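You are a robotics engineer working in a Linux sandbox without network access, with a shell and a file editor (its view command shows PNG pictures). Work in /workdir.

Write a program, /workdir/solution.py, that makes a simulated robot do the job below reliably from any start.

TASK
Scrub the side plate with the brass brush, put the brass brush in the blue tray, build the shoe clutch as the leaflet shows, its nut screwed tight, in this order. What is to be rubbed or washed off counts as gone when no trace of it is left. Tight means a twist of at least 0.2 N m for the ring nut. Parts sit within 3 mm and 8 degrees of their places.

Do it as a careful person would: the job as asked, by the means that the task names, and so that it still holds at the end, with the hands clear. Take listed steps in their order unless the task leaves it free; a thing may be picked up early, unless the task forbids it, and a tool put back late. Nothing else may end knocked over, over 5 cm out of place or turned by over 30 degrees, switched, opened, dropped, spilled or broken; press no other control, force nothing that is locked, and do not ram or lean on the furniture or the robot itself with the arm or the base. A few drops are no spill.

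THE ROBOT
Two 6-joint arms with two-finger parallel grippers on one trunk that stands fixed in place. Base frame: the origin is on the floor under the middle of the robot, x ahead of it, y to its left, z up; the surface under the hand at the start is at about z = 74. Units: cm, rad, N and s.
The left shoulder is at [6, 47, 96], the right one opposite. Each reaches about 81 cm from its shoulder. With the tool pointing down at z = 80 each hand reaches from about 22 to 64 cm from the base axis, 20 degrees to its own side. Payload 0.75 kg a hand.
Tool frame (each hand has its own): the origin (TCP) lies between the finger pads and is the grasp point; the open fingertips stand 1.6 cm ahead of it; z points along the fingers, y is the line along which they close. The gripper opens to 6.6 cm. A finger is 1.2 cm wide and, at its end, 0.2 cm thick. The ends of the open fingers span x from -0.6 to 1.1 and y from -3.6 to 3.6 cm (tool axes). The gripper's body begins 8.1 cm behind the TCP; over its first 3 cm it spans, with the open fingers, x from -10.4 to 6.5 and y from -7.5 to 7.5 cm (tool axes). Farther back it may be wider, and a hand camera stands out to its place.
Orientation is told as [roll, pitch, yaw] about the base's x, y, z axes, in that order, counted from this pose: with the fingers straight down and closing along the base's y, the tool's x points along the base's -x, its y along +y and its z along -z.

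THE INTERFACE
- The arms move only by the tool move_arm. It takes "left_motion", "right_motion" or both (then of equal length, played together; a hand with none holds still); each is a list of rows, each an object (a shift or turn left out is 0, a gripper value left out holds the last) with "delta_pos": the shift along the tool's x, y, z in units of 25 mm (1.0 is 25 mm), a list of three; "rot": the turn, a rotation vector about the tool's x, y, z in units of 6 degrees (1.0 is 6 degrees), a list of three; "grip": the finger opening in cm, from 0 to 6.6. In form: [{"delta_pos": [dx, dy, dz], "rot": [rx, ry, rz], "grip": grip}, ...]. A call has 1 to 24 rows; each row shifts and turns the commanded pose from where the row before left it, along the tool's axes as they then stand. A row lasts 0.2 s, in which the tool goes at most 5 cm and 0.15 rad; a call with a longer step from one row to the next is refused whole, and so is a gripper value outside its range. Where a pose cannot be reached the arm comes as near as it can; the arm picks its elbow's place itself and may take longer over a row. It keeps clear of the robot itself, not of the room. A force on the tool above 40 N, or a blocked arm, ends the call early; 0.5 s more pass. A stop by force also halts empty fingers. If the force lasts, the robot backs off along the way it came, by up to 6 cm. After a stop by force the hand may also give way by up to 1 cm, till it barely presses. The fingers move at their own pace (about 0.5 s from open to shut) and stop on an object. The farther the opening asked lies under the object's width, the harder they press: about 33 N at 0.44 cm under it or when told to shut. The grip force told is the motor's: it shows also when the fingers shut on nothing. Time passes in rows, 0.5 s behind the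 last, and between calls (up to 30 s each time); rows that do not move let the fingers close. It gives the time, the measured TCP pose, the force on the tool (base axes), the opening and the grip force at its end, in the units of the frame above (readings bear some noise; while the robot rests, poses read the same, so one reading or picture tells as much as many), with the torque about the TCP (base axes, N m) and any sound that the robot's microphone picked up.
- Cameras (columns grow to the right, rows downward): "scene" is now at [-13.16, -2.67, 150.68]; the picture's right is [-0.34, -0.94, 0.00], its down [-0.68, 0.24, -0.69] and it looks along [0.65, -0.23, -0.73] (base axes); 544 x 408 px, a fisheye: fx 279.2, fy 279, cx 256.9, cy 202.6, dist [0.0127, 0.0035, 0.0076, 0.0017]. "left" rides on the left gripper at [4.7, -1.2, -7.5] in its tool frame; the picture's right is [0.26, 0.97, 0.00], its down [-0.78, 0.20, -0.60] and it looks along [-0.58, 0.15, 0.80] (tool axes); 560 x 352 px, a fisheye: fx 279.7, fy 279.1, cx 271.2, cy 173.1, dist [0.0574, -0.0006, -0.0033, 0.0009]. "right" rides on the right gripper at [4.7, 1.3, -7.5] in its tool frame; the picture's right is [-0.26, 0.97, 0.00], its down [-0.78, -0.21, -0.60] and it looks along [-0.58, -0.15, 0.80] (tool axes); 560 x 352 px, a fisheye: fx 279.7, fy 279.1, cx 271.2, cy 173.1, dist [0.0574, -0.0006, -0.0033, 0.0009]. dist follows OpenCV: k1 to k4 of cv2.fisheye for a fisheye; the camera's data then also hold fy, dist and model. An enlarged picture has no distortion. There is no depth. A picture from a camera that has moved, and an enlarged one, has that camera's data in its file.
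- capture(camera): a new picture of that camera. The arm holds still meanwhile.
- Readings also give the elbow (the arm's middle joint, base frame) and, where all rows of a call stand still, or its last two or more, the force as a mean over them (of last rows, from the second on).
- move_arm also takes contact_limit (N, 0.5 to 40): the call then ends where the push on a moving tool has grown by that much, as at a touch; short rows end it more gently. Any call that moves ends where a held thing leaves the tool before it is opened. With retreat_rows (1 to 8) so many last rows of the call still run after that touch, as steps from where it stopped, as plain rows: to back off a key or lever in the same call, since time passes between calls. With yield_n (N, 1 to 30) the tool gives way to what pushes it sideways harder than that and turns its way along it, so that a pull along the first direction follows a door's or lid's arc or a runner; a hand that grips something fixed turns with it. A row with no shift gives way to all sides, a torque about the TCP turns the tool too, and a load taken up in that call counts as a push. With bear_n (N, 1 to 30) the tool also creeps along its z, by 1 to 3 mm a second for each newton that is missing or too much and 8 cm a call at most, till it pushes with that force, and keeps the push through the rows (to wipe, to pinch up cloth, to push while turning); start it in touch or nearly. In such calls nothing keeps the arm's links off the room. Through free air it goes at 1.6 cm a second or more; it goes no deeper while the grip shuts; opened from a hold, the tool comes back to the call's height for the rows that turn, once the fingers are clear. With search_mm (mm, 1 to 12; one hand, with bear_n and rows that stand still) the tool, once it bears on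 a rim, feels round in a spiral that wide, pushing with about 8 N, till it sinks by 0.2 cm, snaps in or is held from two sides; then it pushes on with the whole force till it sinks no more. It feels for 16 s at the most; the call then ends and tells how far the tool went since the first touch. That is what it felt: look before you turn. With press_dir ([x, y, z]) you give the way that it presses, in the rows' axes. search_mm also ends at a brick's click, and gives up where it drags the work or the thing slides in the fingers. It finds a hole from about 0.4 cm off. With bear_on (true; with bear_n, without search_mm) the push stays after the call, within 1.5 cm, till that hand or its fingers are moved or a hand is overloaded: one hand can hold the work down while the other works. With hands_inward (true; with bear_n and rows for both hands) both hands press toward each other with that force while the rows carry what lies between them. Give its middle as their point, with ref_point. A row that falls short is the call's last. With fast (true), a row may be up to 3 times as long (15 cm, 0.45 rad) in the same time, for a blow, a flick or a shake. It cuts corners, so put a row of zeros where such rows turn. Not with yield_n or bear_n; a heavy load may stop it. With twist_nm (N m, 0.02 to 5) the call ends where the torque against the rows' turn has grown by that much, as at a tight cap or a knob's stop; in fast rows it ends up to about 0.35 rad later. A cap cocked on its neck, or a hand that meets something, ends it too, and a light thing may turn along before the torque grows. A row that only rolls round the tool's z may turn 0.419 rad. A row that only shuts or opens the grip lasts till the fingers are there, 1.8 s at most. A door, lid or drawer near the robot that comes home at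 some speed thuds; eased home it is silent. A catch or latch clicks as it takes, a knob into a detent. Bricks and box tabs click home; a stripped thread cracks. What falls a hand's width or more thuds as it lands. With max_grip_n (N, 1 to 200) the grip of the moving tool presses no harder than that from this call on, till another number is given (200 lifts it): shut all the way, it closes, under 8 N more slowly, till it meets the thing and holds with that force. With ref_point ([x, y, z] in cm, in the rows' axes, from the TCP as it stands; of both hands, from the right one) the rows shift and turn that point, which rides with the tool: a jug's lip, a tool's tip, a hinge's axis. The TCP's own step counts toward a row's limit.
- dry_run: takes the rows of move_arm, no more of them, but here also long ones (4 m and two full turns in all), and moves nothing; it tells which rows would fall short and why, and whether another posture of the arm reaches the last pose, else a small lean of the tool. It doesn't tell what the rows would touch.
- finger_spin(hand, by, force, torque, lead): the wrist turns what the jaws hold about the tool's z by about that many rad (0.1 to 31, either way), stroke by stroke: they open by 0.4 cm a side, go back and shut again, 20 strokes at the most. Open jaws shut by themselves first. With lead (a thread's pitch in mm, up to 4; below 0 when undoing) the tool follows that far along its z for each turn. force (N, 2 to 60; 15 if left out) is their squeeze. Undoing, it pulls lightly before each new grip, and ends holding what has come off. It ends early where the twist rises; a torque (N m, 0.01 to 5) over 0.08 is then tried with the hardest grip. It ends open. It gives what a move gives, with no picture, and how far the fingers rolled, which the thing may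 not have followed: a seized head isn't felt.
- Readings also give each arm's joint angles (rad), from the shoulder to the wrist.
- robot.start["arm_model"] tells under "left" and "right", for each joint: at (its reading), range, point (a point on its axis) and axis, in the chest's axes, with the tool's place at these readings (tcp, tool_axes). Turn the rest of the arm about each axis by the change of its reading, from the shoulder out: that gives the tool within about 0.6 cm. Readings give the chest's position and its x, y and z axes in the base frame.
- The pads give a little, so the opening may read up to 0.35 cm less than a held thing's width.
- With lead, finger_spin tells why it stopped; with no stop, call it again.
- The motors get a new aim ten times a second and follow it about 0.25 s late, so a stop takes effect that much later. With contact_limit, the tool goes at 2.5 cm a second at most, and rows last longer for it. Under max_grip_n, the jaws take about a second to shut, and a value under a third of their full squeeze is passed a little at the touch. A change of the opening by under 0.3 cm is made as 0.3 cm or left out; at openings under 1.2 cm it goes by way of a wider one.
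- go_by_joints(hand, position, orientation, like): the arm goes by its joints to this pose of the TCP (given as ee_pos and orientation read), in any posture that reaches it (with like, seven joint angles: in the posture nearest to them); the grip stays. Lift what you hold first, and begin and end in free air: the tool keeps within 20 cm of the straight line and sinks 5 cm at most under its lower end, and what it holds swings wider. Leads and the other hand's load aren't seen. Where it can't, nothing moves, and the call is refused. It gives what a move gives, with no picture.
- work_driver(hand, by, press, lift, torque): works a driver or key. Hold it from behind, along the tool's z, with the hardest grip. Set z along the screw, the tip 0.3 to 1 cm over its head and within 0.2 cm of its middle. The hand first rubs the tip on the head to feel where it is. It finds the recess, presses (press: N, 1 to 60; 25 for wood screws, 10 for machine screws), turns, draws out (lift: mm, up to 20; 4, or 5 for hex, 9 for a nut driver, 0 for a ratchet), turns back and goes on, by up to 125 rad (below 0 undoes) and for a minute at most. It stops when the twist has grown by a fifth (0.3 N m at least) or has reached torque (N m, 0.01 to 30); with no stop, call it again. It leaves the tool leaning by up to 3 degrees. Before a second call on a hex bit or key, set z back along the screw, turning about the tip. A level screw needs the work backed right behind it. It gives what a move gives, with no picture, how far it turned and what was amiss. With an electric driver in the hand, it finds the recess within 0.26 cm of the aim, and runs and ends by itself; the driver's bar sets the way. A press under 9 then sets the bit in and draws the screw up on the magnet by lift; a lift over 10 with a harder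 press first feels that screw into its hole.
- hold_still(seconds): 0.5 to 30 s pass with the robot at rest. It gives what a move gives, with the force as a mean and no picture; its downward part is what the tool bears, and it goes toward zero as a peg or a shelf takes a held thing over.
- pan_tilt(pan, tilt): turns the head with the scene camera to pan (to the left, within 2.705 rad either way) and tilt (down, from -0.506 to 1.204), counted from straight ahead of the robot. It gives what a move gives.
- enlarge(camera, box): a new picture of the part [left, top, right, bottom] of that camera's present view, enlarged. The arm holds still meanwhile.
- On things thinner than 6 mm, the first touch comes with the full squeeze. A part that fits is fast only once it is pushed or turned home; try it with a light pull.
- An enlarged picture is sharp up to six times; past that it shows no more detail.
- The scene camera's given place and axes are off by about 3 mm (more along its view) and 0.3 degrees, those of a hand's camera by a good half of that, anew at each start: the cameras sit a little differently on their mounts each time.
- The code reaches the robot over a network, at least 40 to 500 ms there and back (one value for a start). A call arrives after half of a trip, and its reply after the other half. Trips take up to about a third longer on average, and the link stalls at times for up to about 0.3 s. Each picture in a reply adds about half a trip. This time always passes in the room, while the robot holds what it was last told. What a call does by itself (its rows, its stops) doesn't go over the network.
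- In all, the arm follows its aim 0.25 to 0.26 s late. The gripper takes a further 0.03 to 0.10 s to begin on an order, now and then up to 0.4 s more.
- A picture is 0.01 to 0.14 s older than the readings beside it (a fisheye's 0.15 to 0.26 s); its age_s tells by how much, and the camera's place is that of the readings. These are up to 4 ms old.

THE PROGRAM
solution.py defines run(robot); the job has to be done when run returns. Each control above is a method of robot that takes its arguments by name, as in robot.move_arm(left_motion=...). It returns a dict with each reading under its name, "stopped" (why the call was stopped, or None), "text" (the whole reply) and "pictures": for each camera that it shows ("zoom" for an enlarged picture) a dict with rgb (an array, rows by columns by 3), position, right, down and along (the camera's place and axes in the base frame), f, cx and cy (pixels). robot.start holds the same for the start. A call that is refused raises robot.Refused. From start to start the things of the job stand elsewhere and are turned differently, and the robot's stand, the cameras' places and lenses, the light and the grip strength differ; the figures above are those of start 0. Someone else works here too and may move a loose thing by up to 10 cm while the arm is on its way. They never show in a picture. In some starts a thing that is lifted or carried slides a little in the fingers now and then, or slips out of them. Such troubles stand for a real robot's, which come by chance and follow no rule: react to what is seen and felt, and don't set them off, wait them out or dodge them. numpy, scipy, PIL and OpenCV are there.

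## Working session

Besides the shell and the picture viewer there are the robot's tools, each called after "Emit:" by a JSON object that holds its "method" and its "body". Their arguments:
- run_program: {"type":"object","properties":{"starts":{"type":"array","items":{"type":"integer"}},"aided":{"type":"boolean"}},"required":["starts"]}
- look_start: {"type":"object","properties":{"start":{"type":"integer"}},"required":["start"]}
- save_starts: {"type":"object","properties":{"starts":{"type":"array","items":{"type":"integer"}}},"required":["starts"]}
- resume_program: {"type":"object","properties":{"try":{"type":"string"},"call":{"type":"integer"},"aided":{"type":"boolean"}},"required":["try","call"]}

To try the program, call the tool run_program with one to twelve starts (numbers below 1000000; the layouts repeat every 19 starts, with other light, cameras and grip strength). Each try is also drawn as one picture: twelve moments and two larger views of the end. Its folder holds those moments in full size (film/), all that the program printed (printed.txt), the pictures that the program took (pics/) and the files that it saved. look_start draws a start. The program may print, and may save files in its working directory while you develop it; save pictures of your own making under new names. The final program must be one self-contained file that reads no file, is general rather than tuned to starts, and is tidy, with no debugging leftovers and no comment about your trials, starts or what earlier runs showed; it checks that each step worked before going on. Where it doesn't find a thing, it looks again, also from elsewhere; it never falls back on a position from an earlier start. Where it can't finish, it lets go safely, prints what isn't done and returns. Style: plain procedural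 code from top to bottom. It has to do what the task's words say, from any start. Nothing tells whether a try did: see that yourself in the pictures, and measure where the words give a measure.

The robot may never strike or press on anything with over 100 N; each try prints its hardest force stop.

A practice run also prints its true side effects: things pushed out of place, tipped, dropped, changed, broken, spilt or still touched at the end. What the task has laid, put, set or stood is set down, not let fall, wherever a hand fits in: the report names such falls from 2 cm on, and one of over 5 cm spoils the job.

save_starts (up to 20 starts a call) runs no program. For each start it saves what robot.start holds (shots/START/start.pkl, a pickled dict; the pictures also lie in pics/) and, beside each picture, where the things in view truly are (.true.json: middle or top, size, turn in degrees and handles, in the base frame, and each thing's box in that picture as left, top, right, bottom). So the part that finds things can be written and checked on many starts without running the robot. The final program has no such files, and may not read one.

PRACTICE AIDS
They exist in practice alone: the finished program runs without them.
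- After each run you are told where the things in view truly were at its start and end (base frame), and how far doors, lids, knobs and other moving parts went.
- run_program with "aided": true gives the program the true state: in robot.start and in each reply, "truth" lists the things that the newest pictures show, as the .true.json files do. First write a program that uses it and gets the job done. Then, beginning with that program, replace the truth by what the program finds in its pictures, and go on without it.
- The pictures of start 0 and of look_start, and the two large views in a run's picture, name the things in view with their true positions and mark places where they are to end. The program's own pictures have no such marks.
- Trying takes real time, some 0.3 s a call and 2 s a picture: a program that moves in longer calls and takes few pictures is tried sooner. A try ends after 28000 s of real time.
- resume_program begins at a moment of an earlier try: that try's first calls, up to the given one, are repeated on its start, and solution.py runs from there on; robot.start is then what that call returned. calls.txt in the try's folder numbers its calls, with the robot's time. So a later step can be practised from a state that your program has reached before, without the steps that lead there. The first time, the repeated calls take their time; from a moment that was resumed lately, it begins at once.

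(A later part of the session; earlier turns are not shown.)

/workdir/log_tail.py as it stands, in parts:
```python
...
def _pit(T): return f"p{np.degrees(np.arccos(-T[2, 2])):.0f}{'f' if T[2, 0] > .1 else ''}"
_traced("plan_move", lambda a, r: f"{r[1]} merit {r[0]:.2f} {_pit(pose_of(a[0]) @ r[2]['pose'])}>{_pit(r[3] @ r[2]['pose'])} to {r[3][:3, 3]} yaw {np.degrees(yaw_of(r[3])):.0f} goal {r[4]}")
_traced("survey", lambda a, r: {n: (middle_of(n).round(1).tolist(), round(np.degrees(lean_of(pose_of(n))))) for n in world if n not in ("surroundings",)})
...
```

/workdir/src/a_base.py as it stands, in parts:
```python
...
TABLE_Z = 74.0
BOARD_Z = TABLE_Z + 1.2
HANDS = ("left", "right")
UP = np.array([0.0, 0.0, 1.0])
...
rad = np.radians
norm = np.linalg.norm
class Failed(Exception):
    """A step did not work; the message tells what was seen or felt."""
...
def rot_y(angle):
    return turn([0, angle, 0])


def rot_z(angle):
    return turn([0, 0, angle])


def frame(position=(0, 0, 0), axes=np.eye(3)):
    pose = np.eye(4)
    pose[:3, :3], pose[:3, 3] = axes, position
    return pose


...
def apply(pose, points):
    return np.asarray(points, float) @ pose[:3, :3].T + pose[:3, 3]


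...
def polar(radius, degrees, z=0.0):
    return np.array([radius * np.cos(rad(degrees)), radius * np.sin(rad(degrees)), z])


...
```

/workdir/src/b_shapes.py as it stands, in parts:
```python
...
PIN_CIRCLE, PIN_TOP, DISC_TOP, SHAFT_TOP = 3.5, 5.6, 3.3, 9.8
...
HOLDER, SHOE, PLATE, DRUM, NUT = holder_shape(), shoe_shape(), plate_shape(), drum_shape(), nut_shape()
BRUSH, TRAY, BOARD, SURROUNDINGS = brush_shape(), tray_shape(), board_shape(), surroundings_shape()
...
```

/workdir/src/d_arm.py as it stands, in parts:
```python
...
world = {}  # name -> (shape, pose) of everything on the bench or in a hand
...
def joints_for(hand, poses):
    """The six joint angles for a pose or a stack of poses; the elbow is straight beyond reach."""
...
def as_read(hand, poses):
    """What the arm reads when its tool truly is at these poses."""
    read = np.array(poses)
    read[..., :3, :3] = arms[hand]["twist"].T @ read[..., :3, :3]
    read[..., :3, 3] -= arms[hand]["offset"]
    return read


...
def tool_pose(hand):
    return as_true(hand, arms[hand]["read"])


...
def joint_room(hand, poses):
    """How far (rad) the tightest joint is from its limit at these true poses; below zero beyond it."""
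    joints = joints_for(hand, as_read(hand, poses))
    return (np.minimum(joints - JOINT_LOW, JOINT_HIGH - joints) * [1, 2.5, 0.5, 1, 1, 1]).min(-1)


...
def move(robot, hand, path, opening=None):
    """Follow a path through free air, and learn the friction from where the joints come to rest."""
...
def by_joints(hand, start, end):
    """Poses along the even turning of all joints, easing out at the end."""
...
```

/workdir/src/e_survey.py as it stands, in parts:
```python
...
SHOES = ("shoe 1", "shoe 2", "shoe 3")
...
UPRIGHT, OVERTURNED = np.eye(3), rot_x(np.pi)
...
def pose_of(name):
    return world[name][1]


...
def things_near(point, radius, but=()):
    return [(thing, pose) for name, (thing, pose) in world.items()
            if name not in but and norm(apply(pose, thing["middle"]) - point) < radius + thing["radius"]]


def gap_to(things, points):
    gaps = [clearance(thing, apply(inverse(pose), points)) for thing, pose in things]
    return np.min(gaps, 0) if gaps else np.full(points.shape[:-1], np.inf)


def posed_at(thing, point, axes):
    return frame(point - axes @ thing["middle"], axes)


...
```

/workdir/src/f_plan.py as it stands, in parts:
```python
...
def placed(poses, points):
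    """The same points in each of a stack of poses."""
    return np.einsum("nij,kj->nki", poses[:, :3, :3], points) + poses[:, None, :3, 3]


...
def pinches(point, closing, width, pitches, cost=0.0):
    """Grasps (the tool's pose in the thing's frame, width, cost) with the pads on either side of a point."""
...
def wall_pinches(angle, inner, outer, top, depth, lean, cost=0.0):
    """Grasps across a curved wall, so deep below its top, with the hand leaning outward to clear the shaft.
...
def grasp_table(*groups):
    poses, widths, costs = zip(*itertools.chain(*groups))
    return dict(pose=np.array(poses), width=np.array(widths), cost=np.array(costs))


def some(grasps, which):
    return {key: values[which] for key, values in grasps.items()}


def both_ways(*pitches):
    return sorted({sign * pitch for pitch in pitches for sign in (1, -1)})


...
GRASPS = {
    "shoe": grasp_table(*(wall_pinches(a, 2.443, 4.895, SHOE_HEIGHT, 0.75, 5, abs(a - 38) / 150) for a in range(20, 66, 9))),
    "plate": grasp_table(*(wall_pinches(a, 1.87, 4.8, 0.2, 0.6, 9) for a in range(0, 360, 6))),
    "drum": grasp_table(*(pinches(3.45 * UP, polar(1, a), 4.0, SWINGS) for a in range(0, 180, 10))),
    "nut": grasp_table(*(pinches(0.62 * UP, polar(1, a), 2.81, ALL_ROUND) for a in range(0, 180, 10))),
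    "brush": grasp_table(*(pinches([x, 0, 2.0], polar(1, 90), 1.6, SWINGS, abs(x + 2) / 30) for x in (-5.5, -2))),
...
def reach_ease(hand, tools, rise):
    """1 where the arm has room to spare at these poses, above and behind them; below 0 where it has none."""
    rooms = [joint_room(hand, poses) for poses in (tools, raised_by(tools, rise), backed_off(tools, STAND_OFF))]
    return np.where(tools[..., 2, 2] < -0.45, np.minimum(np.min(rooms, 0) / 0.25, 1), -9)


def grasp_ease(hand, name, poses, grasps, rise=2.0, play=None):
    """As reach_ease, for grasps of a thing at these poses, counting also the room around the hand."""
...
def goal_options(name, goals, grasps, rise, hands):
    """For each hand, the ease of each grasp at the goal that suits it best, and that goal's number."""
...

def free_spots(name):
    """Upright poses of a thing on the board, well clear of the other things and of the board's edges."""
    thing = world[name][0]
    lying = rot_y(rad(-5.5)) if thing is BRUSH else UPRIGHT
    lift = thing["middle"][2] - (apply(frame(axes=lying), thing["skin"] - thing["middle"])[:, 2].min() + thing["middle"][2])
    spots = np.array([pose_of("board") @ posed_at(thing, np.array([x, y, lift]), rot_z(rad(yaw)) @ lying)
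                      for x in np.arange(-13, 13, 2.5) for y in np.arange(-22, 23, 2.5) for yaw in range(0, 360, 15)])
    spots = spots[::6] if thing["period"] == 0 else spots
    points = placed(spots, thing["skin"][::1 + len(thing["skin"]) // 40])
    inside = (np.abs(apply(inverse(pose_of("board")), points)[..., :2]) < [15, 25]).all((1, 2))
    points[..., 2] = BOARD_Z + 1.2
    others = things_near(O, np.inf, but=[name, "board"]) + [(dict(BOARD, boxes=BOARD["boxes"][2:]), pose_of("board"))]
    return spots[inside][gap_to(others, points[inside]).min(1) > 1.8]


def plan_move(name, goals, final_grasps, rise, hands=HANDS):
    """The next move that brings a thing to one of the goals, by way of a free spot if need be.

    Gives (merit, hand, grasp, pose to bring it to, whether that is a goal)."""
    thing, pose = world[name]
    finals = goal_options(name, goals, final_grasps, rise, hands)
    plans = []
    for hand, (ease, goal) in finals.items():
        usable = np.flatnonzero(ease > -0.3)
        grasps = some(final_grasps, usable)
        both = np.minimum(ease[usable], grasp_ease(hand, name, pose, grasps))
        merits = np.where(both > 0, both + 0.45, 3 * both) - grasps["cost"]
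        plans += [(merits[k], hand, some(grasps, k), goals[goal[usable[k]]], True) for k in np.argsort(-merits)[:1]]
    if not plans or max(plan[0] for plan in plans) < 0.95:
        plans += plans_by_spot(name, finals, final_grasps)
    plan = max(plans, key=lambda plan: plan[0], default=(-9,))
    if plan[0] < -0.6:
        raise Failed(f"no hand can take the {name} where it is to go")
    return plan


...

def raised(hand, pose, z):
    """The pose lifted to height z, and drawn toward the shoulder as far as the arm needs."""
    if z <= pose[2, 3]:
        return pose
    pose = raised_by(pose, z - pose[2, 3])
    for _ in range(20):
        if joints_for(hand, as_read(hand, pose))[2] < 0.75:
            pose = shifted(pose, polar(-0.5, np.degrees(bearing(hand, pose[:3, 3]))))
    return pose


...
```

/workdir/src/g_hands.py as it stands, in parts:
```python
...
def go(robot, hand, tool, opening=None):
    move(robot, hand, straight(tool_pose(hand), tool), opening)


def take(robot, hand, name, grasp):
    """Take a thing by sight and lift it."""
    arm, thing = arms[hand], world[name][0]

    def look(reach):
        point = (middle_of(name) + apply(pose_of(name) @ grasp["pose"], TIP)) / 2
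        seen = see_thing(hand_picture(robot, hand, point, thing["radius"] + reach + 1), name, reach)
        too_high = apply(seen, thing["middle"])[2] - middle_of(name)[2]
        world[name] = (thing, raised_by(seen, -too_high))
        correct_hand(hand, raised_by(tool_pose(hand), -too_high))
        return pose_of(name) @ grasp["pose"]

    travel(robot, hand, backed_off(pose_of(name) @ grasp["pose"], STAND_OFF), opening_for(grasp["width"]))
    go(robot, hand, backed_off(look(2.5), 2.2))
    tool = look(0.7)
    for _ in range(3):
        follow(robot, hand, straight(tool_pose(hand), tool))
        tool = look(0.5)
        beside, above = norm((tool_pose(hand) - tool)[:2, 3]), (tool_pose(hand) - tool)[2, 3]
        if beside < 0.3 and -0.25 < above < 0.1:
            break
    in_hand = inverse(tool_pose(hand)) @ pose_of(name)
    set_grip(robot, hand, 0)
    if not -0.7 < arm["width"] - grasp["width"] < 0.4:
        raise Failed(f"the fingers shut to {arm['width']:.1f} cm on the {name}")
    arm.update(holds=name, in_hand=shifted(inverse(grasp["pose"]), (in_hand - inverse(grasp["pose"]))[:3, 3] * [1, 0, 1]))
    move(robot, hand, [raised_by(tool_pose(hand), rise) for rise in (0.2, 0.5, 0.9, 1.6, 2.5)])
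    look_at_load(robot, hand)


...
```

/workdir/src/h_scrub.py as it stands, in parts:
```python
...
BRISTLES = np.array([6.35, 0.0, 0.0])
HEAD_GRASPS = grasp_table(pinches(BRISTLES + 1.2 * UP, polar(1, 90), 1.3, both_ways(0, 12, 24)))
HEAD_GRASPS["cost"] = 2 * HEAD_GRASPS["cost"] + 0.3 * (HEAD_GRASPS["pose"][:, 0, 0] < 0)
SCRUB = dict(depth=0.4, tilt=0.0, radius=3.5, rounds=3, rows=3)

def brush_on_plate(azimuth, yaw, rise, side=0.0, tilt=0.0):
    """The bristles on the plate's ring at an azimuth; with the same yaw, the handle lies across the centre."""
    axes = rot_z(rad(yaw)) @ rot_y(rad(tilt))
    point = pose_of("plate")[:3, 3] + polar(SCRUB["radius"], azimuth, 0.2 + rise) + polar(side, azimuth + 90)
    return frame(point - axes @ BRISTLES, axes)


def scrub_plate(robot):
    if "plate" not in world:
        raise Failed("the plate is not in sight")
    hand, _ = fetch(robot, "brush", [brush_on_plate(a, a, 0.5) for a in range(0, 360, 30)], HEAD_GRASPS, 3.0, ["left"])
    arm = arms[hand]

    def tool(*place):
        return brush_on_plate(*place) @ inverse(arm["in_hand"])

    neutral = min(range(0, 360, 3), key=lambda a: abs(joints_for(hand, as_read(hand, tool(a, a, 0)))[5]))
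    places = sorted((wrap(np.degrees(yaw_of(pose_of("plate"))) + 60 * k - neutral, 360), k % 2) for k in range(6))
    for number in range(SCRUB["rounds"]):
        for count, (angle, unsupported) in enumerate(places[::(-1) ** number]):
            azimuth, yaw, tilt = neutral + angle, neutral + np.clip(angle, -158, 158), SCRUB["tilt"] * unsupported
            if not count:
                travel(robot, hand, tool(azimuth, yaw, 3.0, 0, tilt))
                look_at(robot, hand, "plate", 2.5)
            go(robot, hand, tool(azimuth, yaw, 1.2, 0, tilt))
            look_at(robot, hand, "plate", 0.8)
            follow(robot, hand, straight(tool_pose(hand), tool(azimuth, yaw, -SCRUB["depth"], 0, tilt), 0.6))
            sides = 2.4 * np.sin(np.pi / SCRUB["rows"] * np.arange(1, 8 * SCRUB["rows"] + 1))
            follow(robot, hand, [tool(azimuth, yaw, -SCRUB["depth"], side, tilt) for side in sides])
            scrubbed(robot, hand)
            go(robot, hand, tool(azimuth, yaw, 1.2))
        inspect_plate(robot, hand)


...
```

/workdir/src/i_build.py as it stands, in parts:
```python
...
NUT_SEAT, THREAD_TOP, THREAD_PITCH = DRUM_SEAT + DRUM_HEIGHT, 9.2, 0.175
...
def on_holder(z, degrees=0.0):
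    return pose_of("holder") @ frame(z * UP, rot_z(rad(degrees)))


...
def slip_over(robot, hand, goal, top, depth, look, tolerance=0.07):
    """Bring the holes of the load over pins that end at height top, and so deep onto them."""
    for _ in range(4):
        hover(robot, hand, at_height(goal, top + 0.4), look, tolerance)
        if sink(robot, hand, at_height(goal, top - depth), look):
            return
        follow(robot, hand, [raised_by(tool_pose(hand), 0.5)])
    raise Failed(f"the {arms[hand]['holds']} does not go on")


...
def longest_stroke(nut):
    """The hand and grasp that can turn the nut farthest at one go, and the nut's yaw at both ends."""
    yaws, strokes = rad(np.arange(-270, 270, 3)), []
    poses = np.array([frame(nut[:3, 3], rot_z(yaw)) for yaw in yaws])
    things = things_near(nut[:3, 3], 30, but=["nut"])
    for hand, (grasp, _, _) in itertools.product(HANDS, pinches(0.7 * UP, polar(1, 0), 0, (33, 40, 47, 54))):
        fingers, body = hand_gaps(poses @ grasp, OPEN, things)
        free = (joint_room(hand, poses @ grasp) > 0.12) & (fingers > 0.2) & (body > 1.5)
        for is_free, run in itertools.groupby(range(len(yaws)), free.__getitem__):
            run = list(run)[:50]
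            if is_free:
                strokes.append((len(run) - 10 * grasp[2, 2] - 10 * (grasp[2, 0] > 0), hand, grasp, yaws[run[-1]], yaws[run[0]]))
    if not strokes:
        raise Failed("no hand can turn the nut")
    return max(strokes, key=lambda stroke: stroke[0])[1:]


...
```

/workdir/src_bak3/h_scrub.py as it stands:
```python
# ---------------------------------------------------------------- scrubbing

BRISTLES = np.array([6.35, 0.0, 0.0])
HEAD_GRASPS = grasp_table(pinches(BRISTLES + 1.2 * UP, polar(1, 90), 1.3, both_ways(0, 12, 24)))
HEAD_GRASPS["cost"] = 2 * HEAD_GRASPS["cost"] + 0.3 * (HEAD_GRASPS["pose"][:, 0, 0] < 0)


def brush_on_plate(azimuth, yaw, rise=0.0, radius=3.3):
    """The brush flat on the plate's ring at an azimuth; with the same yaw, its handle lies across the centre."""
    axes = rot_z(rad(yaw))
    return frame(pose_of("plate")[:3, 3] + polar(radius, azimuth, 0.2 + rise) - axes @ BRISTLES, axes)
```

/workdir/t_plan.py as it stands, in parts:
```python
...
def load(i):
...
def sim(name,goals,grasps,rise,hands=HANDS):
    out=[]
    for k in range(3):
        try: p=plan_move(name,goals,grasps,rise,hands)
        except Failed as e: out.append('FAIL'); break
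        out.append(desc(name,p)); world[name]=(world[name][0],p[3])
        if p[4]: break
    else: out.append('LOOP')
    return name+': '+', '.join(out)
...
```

```bash
cd /workdir && cat > ed.py <<'E'
def sub(f,a,b,n=1):
    f=f if '/' in f else '/workdir/src/'+f
    s=open(f).read(); assert a in s,(f,a); open(f,'w').write(s.replace(a,b,n))
def cut(f,first,nxt,new):
    f='/workdir/src/'+f; s=open(f).read(); a=s.index(first); b=s.index(nxt,a+1) if nxt else len(s); open(f,'w').write(s[:a]+new+s[b:])
E
python3 - <<'E'
from ed import *
sub('f_plan.py','wall_pinches(a, 1.87, 4.8, 0.2, 0.6, 9) for a in range(0, 360, 6))','wall_pinches(a, 1.87, 4.8, 0.2, 0.57, 13) for a in range(0, 360, 3) if a % 120 > 90)')
sub('h_scrub.py','''HEAD_GRASPS = grasp_table(pinches(BRISTLES + 1.2 * UP, polar(1, 90), 1.3, both_ways(0, 12, 24)))
HEAD_GRASPS["cost"] = 2 * HEAD_GRASPS["cost"] + 0.3 * (HEAD_GRASPS["pose"][:, 0, 0] < 0)
''','''HEAD_GRASP = some(grasp_table(pinches(BRISTLES + 1.15 * UP, polar(1, 90), 1.3, [-5])), [0])
''')
sub('h_scrub.py','HEAD_GRASPS','HEAD_GRASP')
sub('h_scrub.py','go(robot, hand, tool(azimuth, yaw, 1.2, 0, tilt))','move(robot, hand, by_joints(hand, tool_pose(hand), tool(azimuth, yaw, 1.2, 0, tilt)))')
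sub('i_build.py','''        free = (joint_room(hand, poses @ grasp) > 0.12) & (fingers > 0.2) & (body > 1.5)
''','''        elbow = joints_for(hand, as_read(hand, poses @ grasp))[:, 2]
        free = (joint_room(hand, poses @ grasp) > 0.03) & (elbow > 0.6) & (fingers > 0.2) & (body > 1.5)
''')
sub('i_build.py','(33, 40, 47, 54)','(33, 40, 45, 50, 55)')
E
cat > t.py <<'E'
from t_plan import *
print(HEAD_GRASP['pose'][0])
for i in (0,3,5,6,7,15,18,9,1):
    load(i); H=pose_of('holder'); out=[]
    out.append(sim('brush',[brush_on_plate(a,a,.5) for a in range(0,360,30)],HEAD_GRASP,3.0,['left'])); world.pop('brush')
    for k,n in enumerate(SHOES):
        out.append(sim(n,[H@frame(3.9*UP,rot_z(rad(120*k)))],GRASPS['shoe'],3.0)[5:]); world[n]=(SHOE,H@frame(DISC_TOP*UP,rot_z(rad(120*k))))
    out.append(sim('plate',[H@frame(5.25*UP,rot_z(rad(120*k))) for k in range(3)],GRASPS['plate'],6.0))
    out.append(sim('drum',[H@frame(3.4*UP,rot_z(rad(a))) for a in range(0,360,10)],GRASPS['drum'],7.5))
    out.append(sim('nut',[H@posed_at(NUT,9.8*UP,rot_z(rad(a))@w) for a in range(0,360,10) for w in (UPRIGHT,OVERTURNED)],GRASPS['nut'],2.5))
    h,g,a,b=longest_stroke(on_holder(NUT_SEAT)); print(i,' | '.join(out),h[0],round(np.degrees(np.arccos(-g[2,2]))),g[2,0]>0,round(np.degrees(a-b)))
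E
python3 t.py
```

```text
[[-1.    0.    0.09  6.54]
 [ 0.    1.   -0.   -0.  ]
 [-0.09  0.   -1.    2.83]
 [ 0.    0.    0.    1.  ]]
0 brush: l 0.66 p4>5 via(42,6), l 1.06 p10>5 | 1: r 0.82 p4>5 via(37,-12), l 1.24 p47>47 | 2: r 0.95 p41>40 | 3: r 0.83 p14>5 via(31,-14), r 1.25 p47>47 | plate: l 0.72 p35>35 | drum: r 1.18 p54>54 | nut: l 1.34 p34>33 l 40 False 105
3 brush: l 1.27 p5>5 | 1: r 0.84 p15>5 via(37,-12), l 1.27 p40>40 | 2: r 0.90 p33>33 via(42,-6), l 1.35 p40>40 | 3: r 0.82 p24f>5 via(38,-11), l 1.24 p47>47 | plate: l 0.72 p35>35 | drum: r 0.90 p24>24 via(43,-6), l 1.38 p33>33 | nut: r 0.66 p53>54 l 33 False 132
5 brush: r 0.86 p3>5 via(37,1), l 1.29 p10>5 | 1: r 0.85 p5>5 via(35,-12), l 1.29 p40>40 | 2: r 1.23 p41>40 | 3: r 0.91 p19>5 via(30,-26), r 1.35 p40>40 | plate: l 0.72 p35>35 | drum: r 1.38 p33>33 | nut: l 1.27 p31>33 r 40 False 129
6 brush: FAIL | 1: r 0.07 p5>5 via(39,-18), l 0.35 p54>54 | 2: r 1.32 p41>40 | 3: r 1.29 p40>40 | plate: r 0.71 p35>35 | drum: r 1.32 p47>47 | nut: l 0.42 p52>54 r 45 False 99
7 brush: FAIL | 1: r 0.41 p15f>5 via(38,-16), l 0.75 p47>47 | 2: r 0.87 p5>5 via(43,-17), r 1.29 p40>40 | 3: r 1.29 p40>40 | plate: r 0.72 p35>35 | drum: r 1.38 p33>33 | nut: l 0.88 p52>54 r 40 False 126
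15 brush: l 1.06 p6>5 | 1: r 0.87 p25>24 via(43,-7), l 1.35 p40>40 | 2: r 0.80 p4>5 via(44,-7), l 1.23 p40>40 | 3: r 0.72 p53>54 via(46,2), l 1.22 p40>40 | plate: l 0.72 p35>35 | drum: r 0.51 p47>47 via(49,-1), l 1.38 p33>33 | nut: l 1.38 p32>33 l 40 False 117
18 brush: r -0.22 p13>5 via(43,-1), r 0.07 p29>29 via(48,4), l 0.46 p10>5 | 1: r 0.62 p40>40 via(42,-10), l 1.08 p47>47 | 2: r 0.81 p45>54 | 3: r 0.76 p38>54 | plate: l 0.72 p35>35 | drum: r 0.77 p55>54 | nut: l 1.17 p45>47 l 45 False 75
9 brush: FAIL | 1: r 0.27 p6>5 via(35,-19), l 0.56 p47>47 | 2: r 1.14 p35f>33f | 3: r 0.84 p5>5 via(38,-12), r 1.29 p40>40 | plate: r 0.72 p35>35 | drum: r 1.38 p32>33 | nut: r 1.00 p39>40 r 40 False 126
1 brush: l 1.45 p22>5 | 1: r 0.64 p13>13 via(40,-7), l 1.01 p40>40 | 2: r 1.29 p40>40 | 3: r 0.87 p22f>13f via(32,-16), r 1.35 p40>40 | plate: l 0.72 p35>35 | drum: r 1.32 p37>47 | nut: l 1.14 p45>47 r 40 False 99
```

```bash
cd /workdir && python3 - <<'E'
from ed import *
cut('f_plan.py','def free_spots(','def plan_move(','''def free_spots(name):
    """Upright poses of a thing on the board or on the table to its left, well clear of the other things."""
    thing = world[name][0]
    lying = rot_y(rad(-5.5)) if thing is BRUSH else UPRIGHT
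    lift = -apply(frame(axes=lying), thing["skin"] - thing["middle"])[:, 2].min()
    others = things_near(O, np.inf, but=[name, "board"]) + [(dict(BOARD, boxes=BOARD["boxes"][2:]), pose_of("board"))]
    found = []
    for low, high, z in (((-15, -25), (15, 25), 0.0), ((-21, 27.5), (1, 41), TABLE_Z - BOARD_Z)):
        spots = np.array([posed_at(thing, np.array([x, y, z + lift]), rot_z(rad(yaw)) @ lying)
                          for x in np.arange(low[0] + 2, high[0], 2.5) for y in np.arange(low[1] + 3, high[1], 2.5)
                          for yaw in range(0, 360, 90 if thing["period"] == 0 else 15)])
        points = placed(spots, thing["skin"][::1 + len(thing["skin"]) // 40])
        inside = ((points[..., :2] > low) & (points[..., :2] < high)).all((1, 2))
        points[..., 2] = 1.2
        found += list(pose_of("board") @ spots[inside][gap_to(others, apply(pose_of("board"), points[inside])).min(1) > 1.8])
    return np.array(found)


''')
cut('f_plan.py','def plan_move(','def raised(','''def plan_move(name, goals, final_grasps, rise, hands=HANDS, detours=2):
    """The next move that brings a thing to one of the goals, by way of free spots if need be.

    Gives (merit, hand, grasp, pose to bring it to, whether that is a goal)."""
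    finals = goal_options(name, goals, final_grasps, rise, hands)
    plans = [(-9, None, None, None, False)]
    for hand, (ease, goal) in finals.items():
        usable = np.flatnonzero(ease > -0.3)
        grasps = some(final_grasps, usable)
        both = np.minimum(ease[usable], grasp_ease(hand, name, pose_of(name), grasps))
        merits = np.where(both > 0, both + 0.45, 3 * both) - grasps["cost"]
        plans += [(merits[k], hand, some(grasps, k), goals[goal[usable[k]]], True) for k in np.argsort(-merits)[:1]]
    if max(plan[0] for plan in plans) < 0.95:
        plans += plans_by_spot(name, finals, final_grasps, detours)
    return max(plans, key=lambda plan: plan[0])


def plans_by_spot(name, finals, final_grasps, detours):
    """Moves that set a thing down where one of the final grasps can take it."""
    spots, grasps = free_spots(name), GRASPS[world[name][0]["name"]]

    def best_few(hand, table, ease):
        return [(hand, table, k, ease[k]) for k in np.argsort(table["cost"] - ease)[:24] if ease[k] > -0.2]

    def best_at_spots(options):
        merits = np.array([np.minimum(ease, reach_ease(hand, spots @ table["pose"][k], 2.0)) - table["cost"][k]
                           for hand, table, k, ease in options])
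        return merits.max(0), [options[k] for k in merits.argmax(0)]

    def merit_at(spot, hand, table, k, ease):
        return min(ease, grasp_ease(hand, name, spot, some(table, [k]))[0]) - table["cost"][k]

    firsts = [o for hand in HANDS for o in best_few(hand, grasps, grasp_ease(hand, name, pose_of(name), grasps))]
    seconds = [o for hand, (ease, _) in finals.items() for o in best_few(hand, final_grasps, ease)]
    if not (firsts and seconds and len(spots)):
        return []
    (first_merit, first), (second_merit, second) = best_at_spots(firsts), best_at_spots(seconds)
    way = 0.002 * norm(spots[:, :3, 3] - pose_of(name)[:3, 3], axis=1)
    plans = []
    for s in np.argsort(way - np.minimum(first_merit, second_merit) - 0.2 * (first_merit + second_merit))[:60]:
        merits, (hand, table, k, _) = (merit_at(spots[s], *first[s]), merit_at(spots[s], *second[s])), first[s]
        plans.append((0.8 * min(merits) + 0.2 * max(merits) - way[s], hand, some(table, k), spots[s], False))
    if detours > 1 and max(plan[0] for plan in plans) < 0.3:
        good = [s for s in np.argsort(-second_merit)[:300:10] if merit_at(spots[s], *second[s]) > 0.4]
        if good:
            merit, hand, grasp, spot, _ = plan_move(name, spots[good], grasps, 2.0, HANDS, 1)
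            plans.append((min(merit, 1) - 0.4, hand, grasp, spot, False))
    return plans


''')
sub('g_hands.py','''    for _ in range(3):
        _, hand, grasp, pose, is_goal = plan_move(name, goals, grasps, rise, hands)
''','''    for _ in range(4):
        merit, hand, grasp, pose, is_goal = plan_move(name, goals, grasps, rise, hands)
        if merit < -0.6:
            raise Failed(f"no hand can take the {name} where it is to go")
''')
sub('/workdir/t_plan.py','''        try: p=plan_move(name,goals,grasps,rise,hands)
        except Failed as e: out.append('FAIL'); break
''','''        p=plan_move(name,goals,grasps,rise,hands)
        if p[0]<-.6: out.append('FAIL'); break
''')
sub('/workdir/log_tail.py','''lambda a, r: f"{r[1]} merit''','''lambda a, r: "none" if not r[1] else f"{r[1]} merit''')
E
cat > t.py <<'E'
from t_plan import *
for i in (0,3,5,6,7,15,18,9,1,4,8,10,14):
    load(i); t0=time.time()
    print(i,sim('brush',[brush_on_plate(a,a,.5) for a in range(0,360,30)],HEAD_GRASP,3.0,['left']),f'{time.time()-t0:.0f}s')
E
python3 t.py
```

```text
0 brush: l 0.89 p4>5 via(36,36), l 1.45 p10>5 1s
3 brush: l 1.27 p5>5 0s
5 brush: l 0.93 p13>18 via(31,28), l 1.45 p11>5 1s
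6 brush: l 0.10 p33>38 via(41,26), l 1.45 p10>5 1s
7 brush: l 0.63 p26>29 via(36,26), l 1.45 p10>5 1s
15 brush: l 1.06 p6>5 0s
18 brush: l 0.92 p13>6 via(41,34), l 1.45 p11>5 0s
9 brush: FAIL 0s
1 brush: l 1.45 p22>5 0s
4 brush: r 0.91 p27>29 via(43,6), l 1.41 p10>5 1s
8 brush: l 1.30 p20>5 0s
10 brush: l 1.02 p10>5 0s
14 brush: l 0.88 p31>29 via(36,31), l 1.45 p10>5 1s
```

```bash
cd /workdir && ls && wc -l src/* && cat build.py exp2.py which.py
```

```text
build.py
dev.py
ed.py
exp1.py
exp2.py
explore1.py
explore2.py
explore3.py
explore4.py
fake.py
g
g_brush.py
g_finger.py
g_holder.py
g_rest.py
geo.py
lib0.py
log_tail.py
mont.py
pics
runs
shots
show.py
solution.py
src
src_bak3
start0
t.py
t_plan.py
t_survey.py
v
which.py
   96 src/a_base.py
  152 src/b_shapes.py
  169 src/c_vision.py
  214 src/d_arm.py
  229 src/e_survey.py
  241 src/f_plan.py
  142 src/g_hands.py
   62 src/h_scrub.py
  235 src/i_build.py
   18 src/y_main.py
 1558 total
import glob,sys
src=''.join(open(f).read() for f in sorted(glob.glob('/workdir/src/[a-y]_*.py')))
for f in sys.argv[1:]: src+='\n'+open(f).read()
open('/workdir/solution.py','w').write(src.rstrip()+'\n')
print(len(src.split('\n')),'lines')
import traceback
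def attempt(robot, f, *a):
    say("=====", f.__name__)
    try: f(robot, *a); say("OK", f.__name__); return True
    except Exception as e:
        say("FAILED", f.__name__, traceback.format_exc()[-500:] if not isinstance(e, Failed) else e)
        return False
def tell(robot, *names):
    r = robot.capture(camera="scene")
    say("truth", [(t["name"][:12], t.get("centre"), t.get("yaw"), t.get("tilt")) for t in r.get("truth", []) if any(n in t["name"] for n in names)])
def scrubbed(robot, hand):
    look_at(robot, hand, "plate", .8); say("bristles", apply(inverse(pose_of("plate")) @ pose_of("brush"), [(4.6, 0, 0), (8.1, 0, 0)]).ravel())
def lift_plate(robot):
    _, hand, grasp, pose, _ = plan_move("plate", [on_holder(PIN_TOP - 0.35, a) for a in (0, 120, 240)], GRASPS["plate"], 6.0)
    take(robot, hand, "plate", grasp)
    put_down(robot, hand, max((s for s in free_spots("plate")), key=lambda s: joint_room(hand, s @ grasp["pose"]) - .01 * norm(s[:3, 3] - pose_of("plate")[:3, 3])) @ frame(.4 * UP))
def flat_plate(robot):
    G = grasp_table(*(wall_pinches(a, 1.87, 4.8, 0.2, 0.15, 0) for a in range(0, 360, 15))); G = some(G, G["pose"][:, 2, 2] < -.999)
    hand, k = max(((h, k) for h in HANDS for k in range(len(G["cost"]))), key=lambda o: grasp_ease(o[0], "plate", raised_by(pose_of("plate"), .5), some(G, [o[1]]))[0])
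    use_hand(robot, hand); g = some(G, k); g["pose"] = raised_by(g["pose"], -.15); take(robot, hand, "plate", g)
    put_down(robot, hand, pose_of("board") @ frame(PLATE_STAND, rot_z(rad(30))))
def run(robot):
    robot = Spy(robot); key = round(robot.start["left_ee_pos"][0], 2); which, opts = WHICH[key]; SCRUB.update(opts)
    get_ready(robot); survey(robot)
    for step in which:
        if not attempt(robot, globals()[step]): break
        if step not in ("scrub_plate", "fit_nut") and not attempt(robot, clear_view): break
        if step in ("fit_drum", "fit_nut", "screw_nut"): tell(robot, "drum", "nut", "holder")
WHICH={35.77: (['scrub_plate', 'stow_brush', 'lift_plate', 'flat_plate'], {}), 32.71: (['scrub_plate', 'stow_brush', 'lift_plate', 'flat_plate'], {'depth': 0.9}), 33.45: (['scrub_plate', 'stow_brush', 'lift_plate', 'flat_plate'], {'tilt': 2.5}), 36.23: (['scrub_plate', 'stow_brush', 'lift_plate', 'flat_plate'], {'radius': 4.0, 'depth': 0.15}), 35.07: (['fit_shoe', 'fit_shoe', 'fit_shoe', 'fit_plate', 'fit_drum', 'fit_nut', 'screw_nut'], {}), 31.33: (['fit_shoe', 'fit_shoe', 'fit_shoe', 'fit_plate', 'fit_drum', 'fit_nut', 'screw_nut'], {}), 31.08: (['fit_shoe', 'fit_shoe', 'fit_shoe', 'fit_plate', 'fit_drum', 'fit_nut', 'screw_nut'], {}), 33.15: (['fit_shoe', 'fit_shoe', 'fit_shoe', 'fit_plate', 'fit_drum', 'fit_nut', 'screw_nut'], {})}
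```

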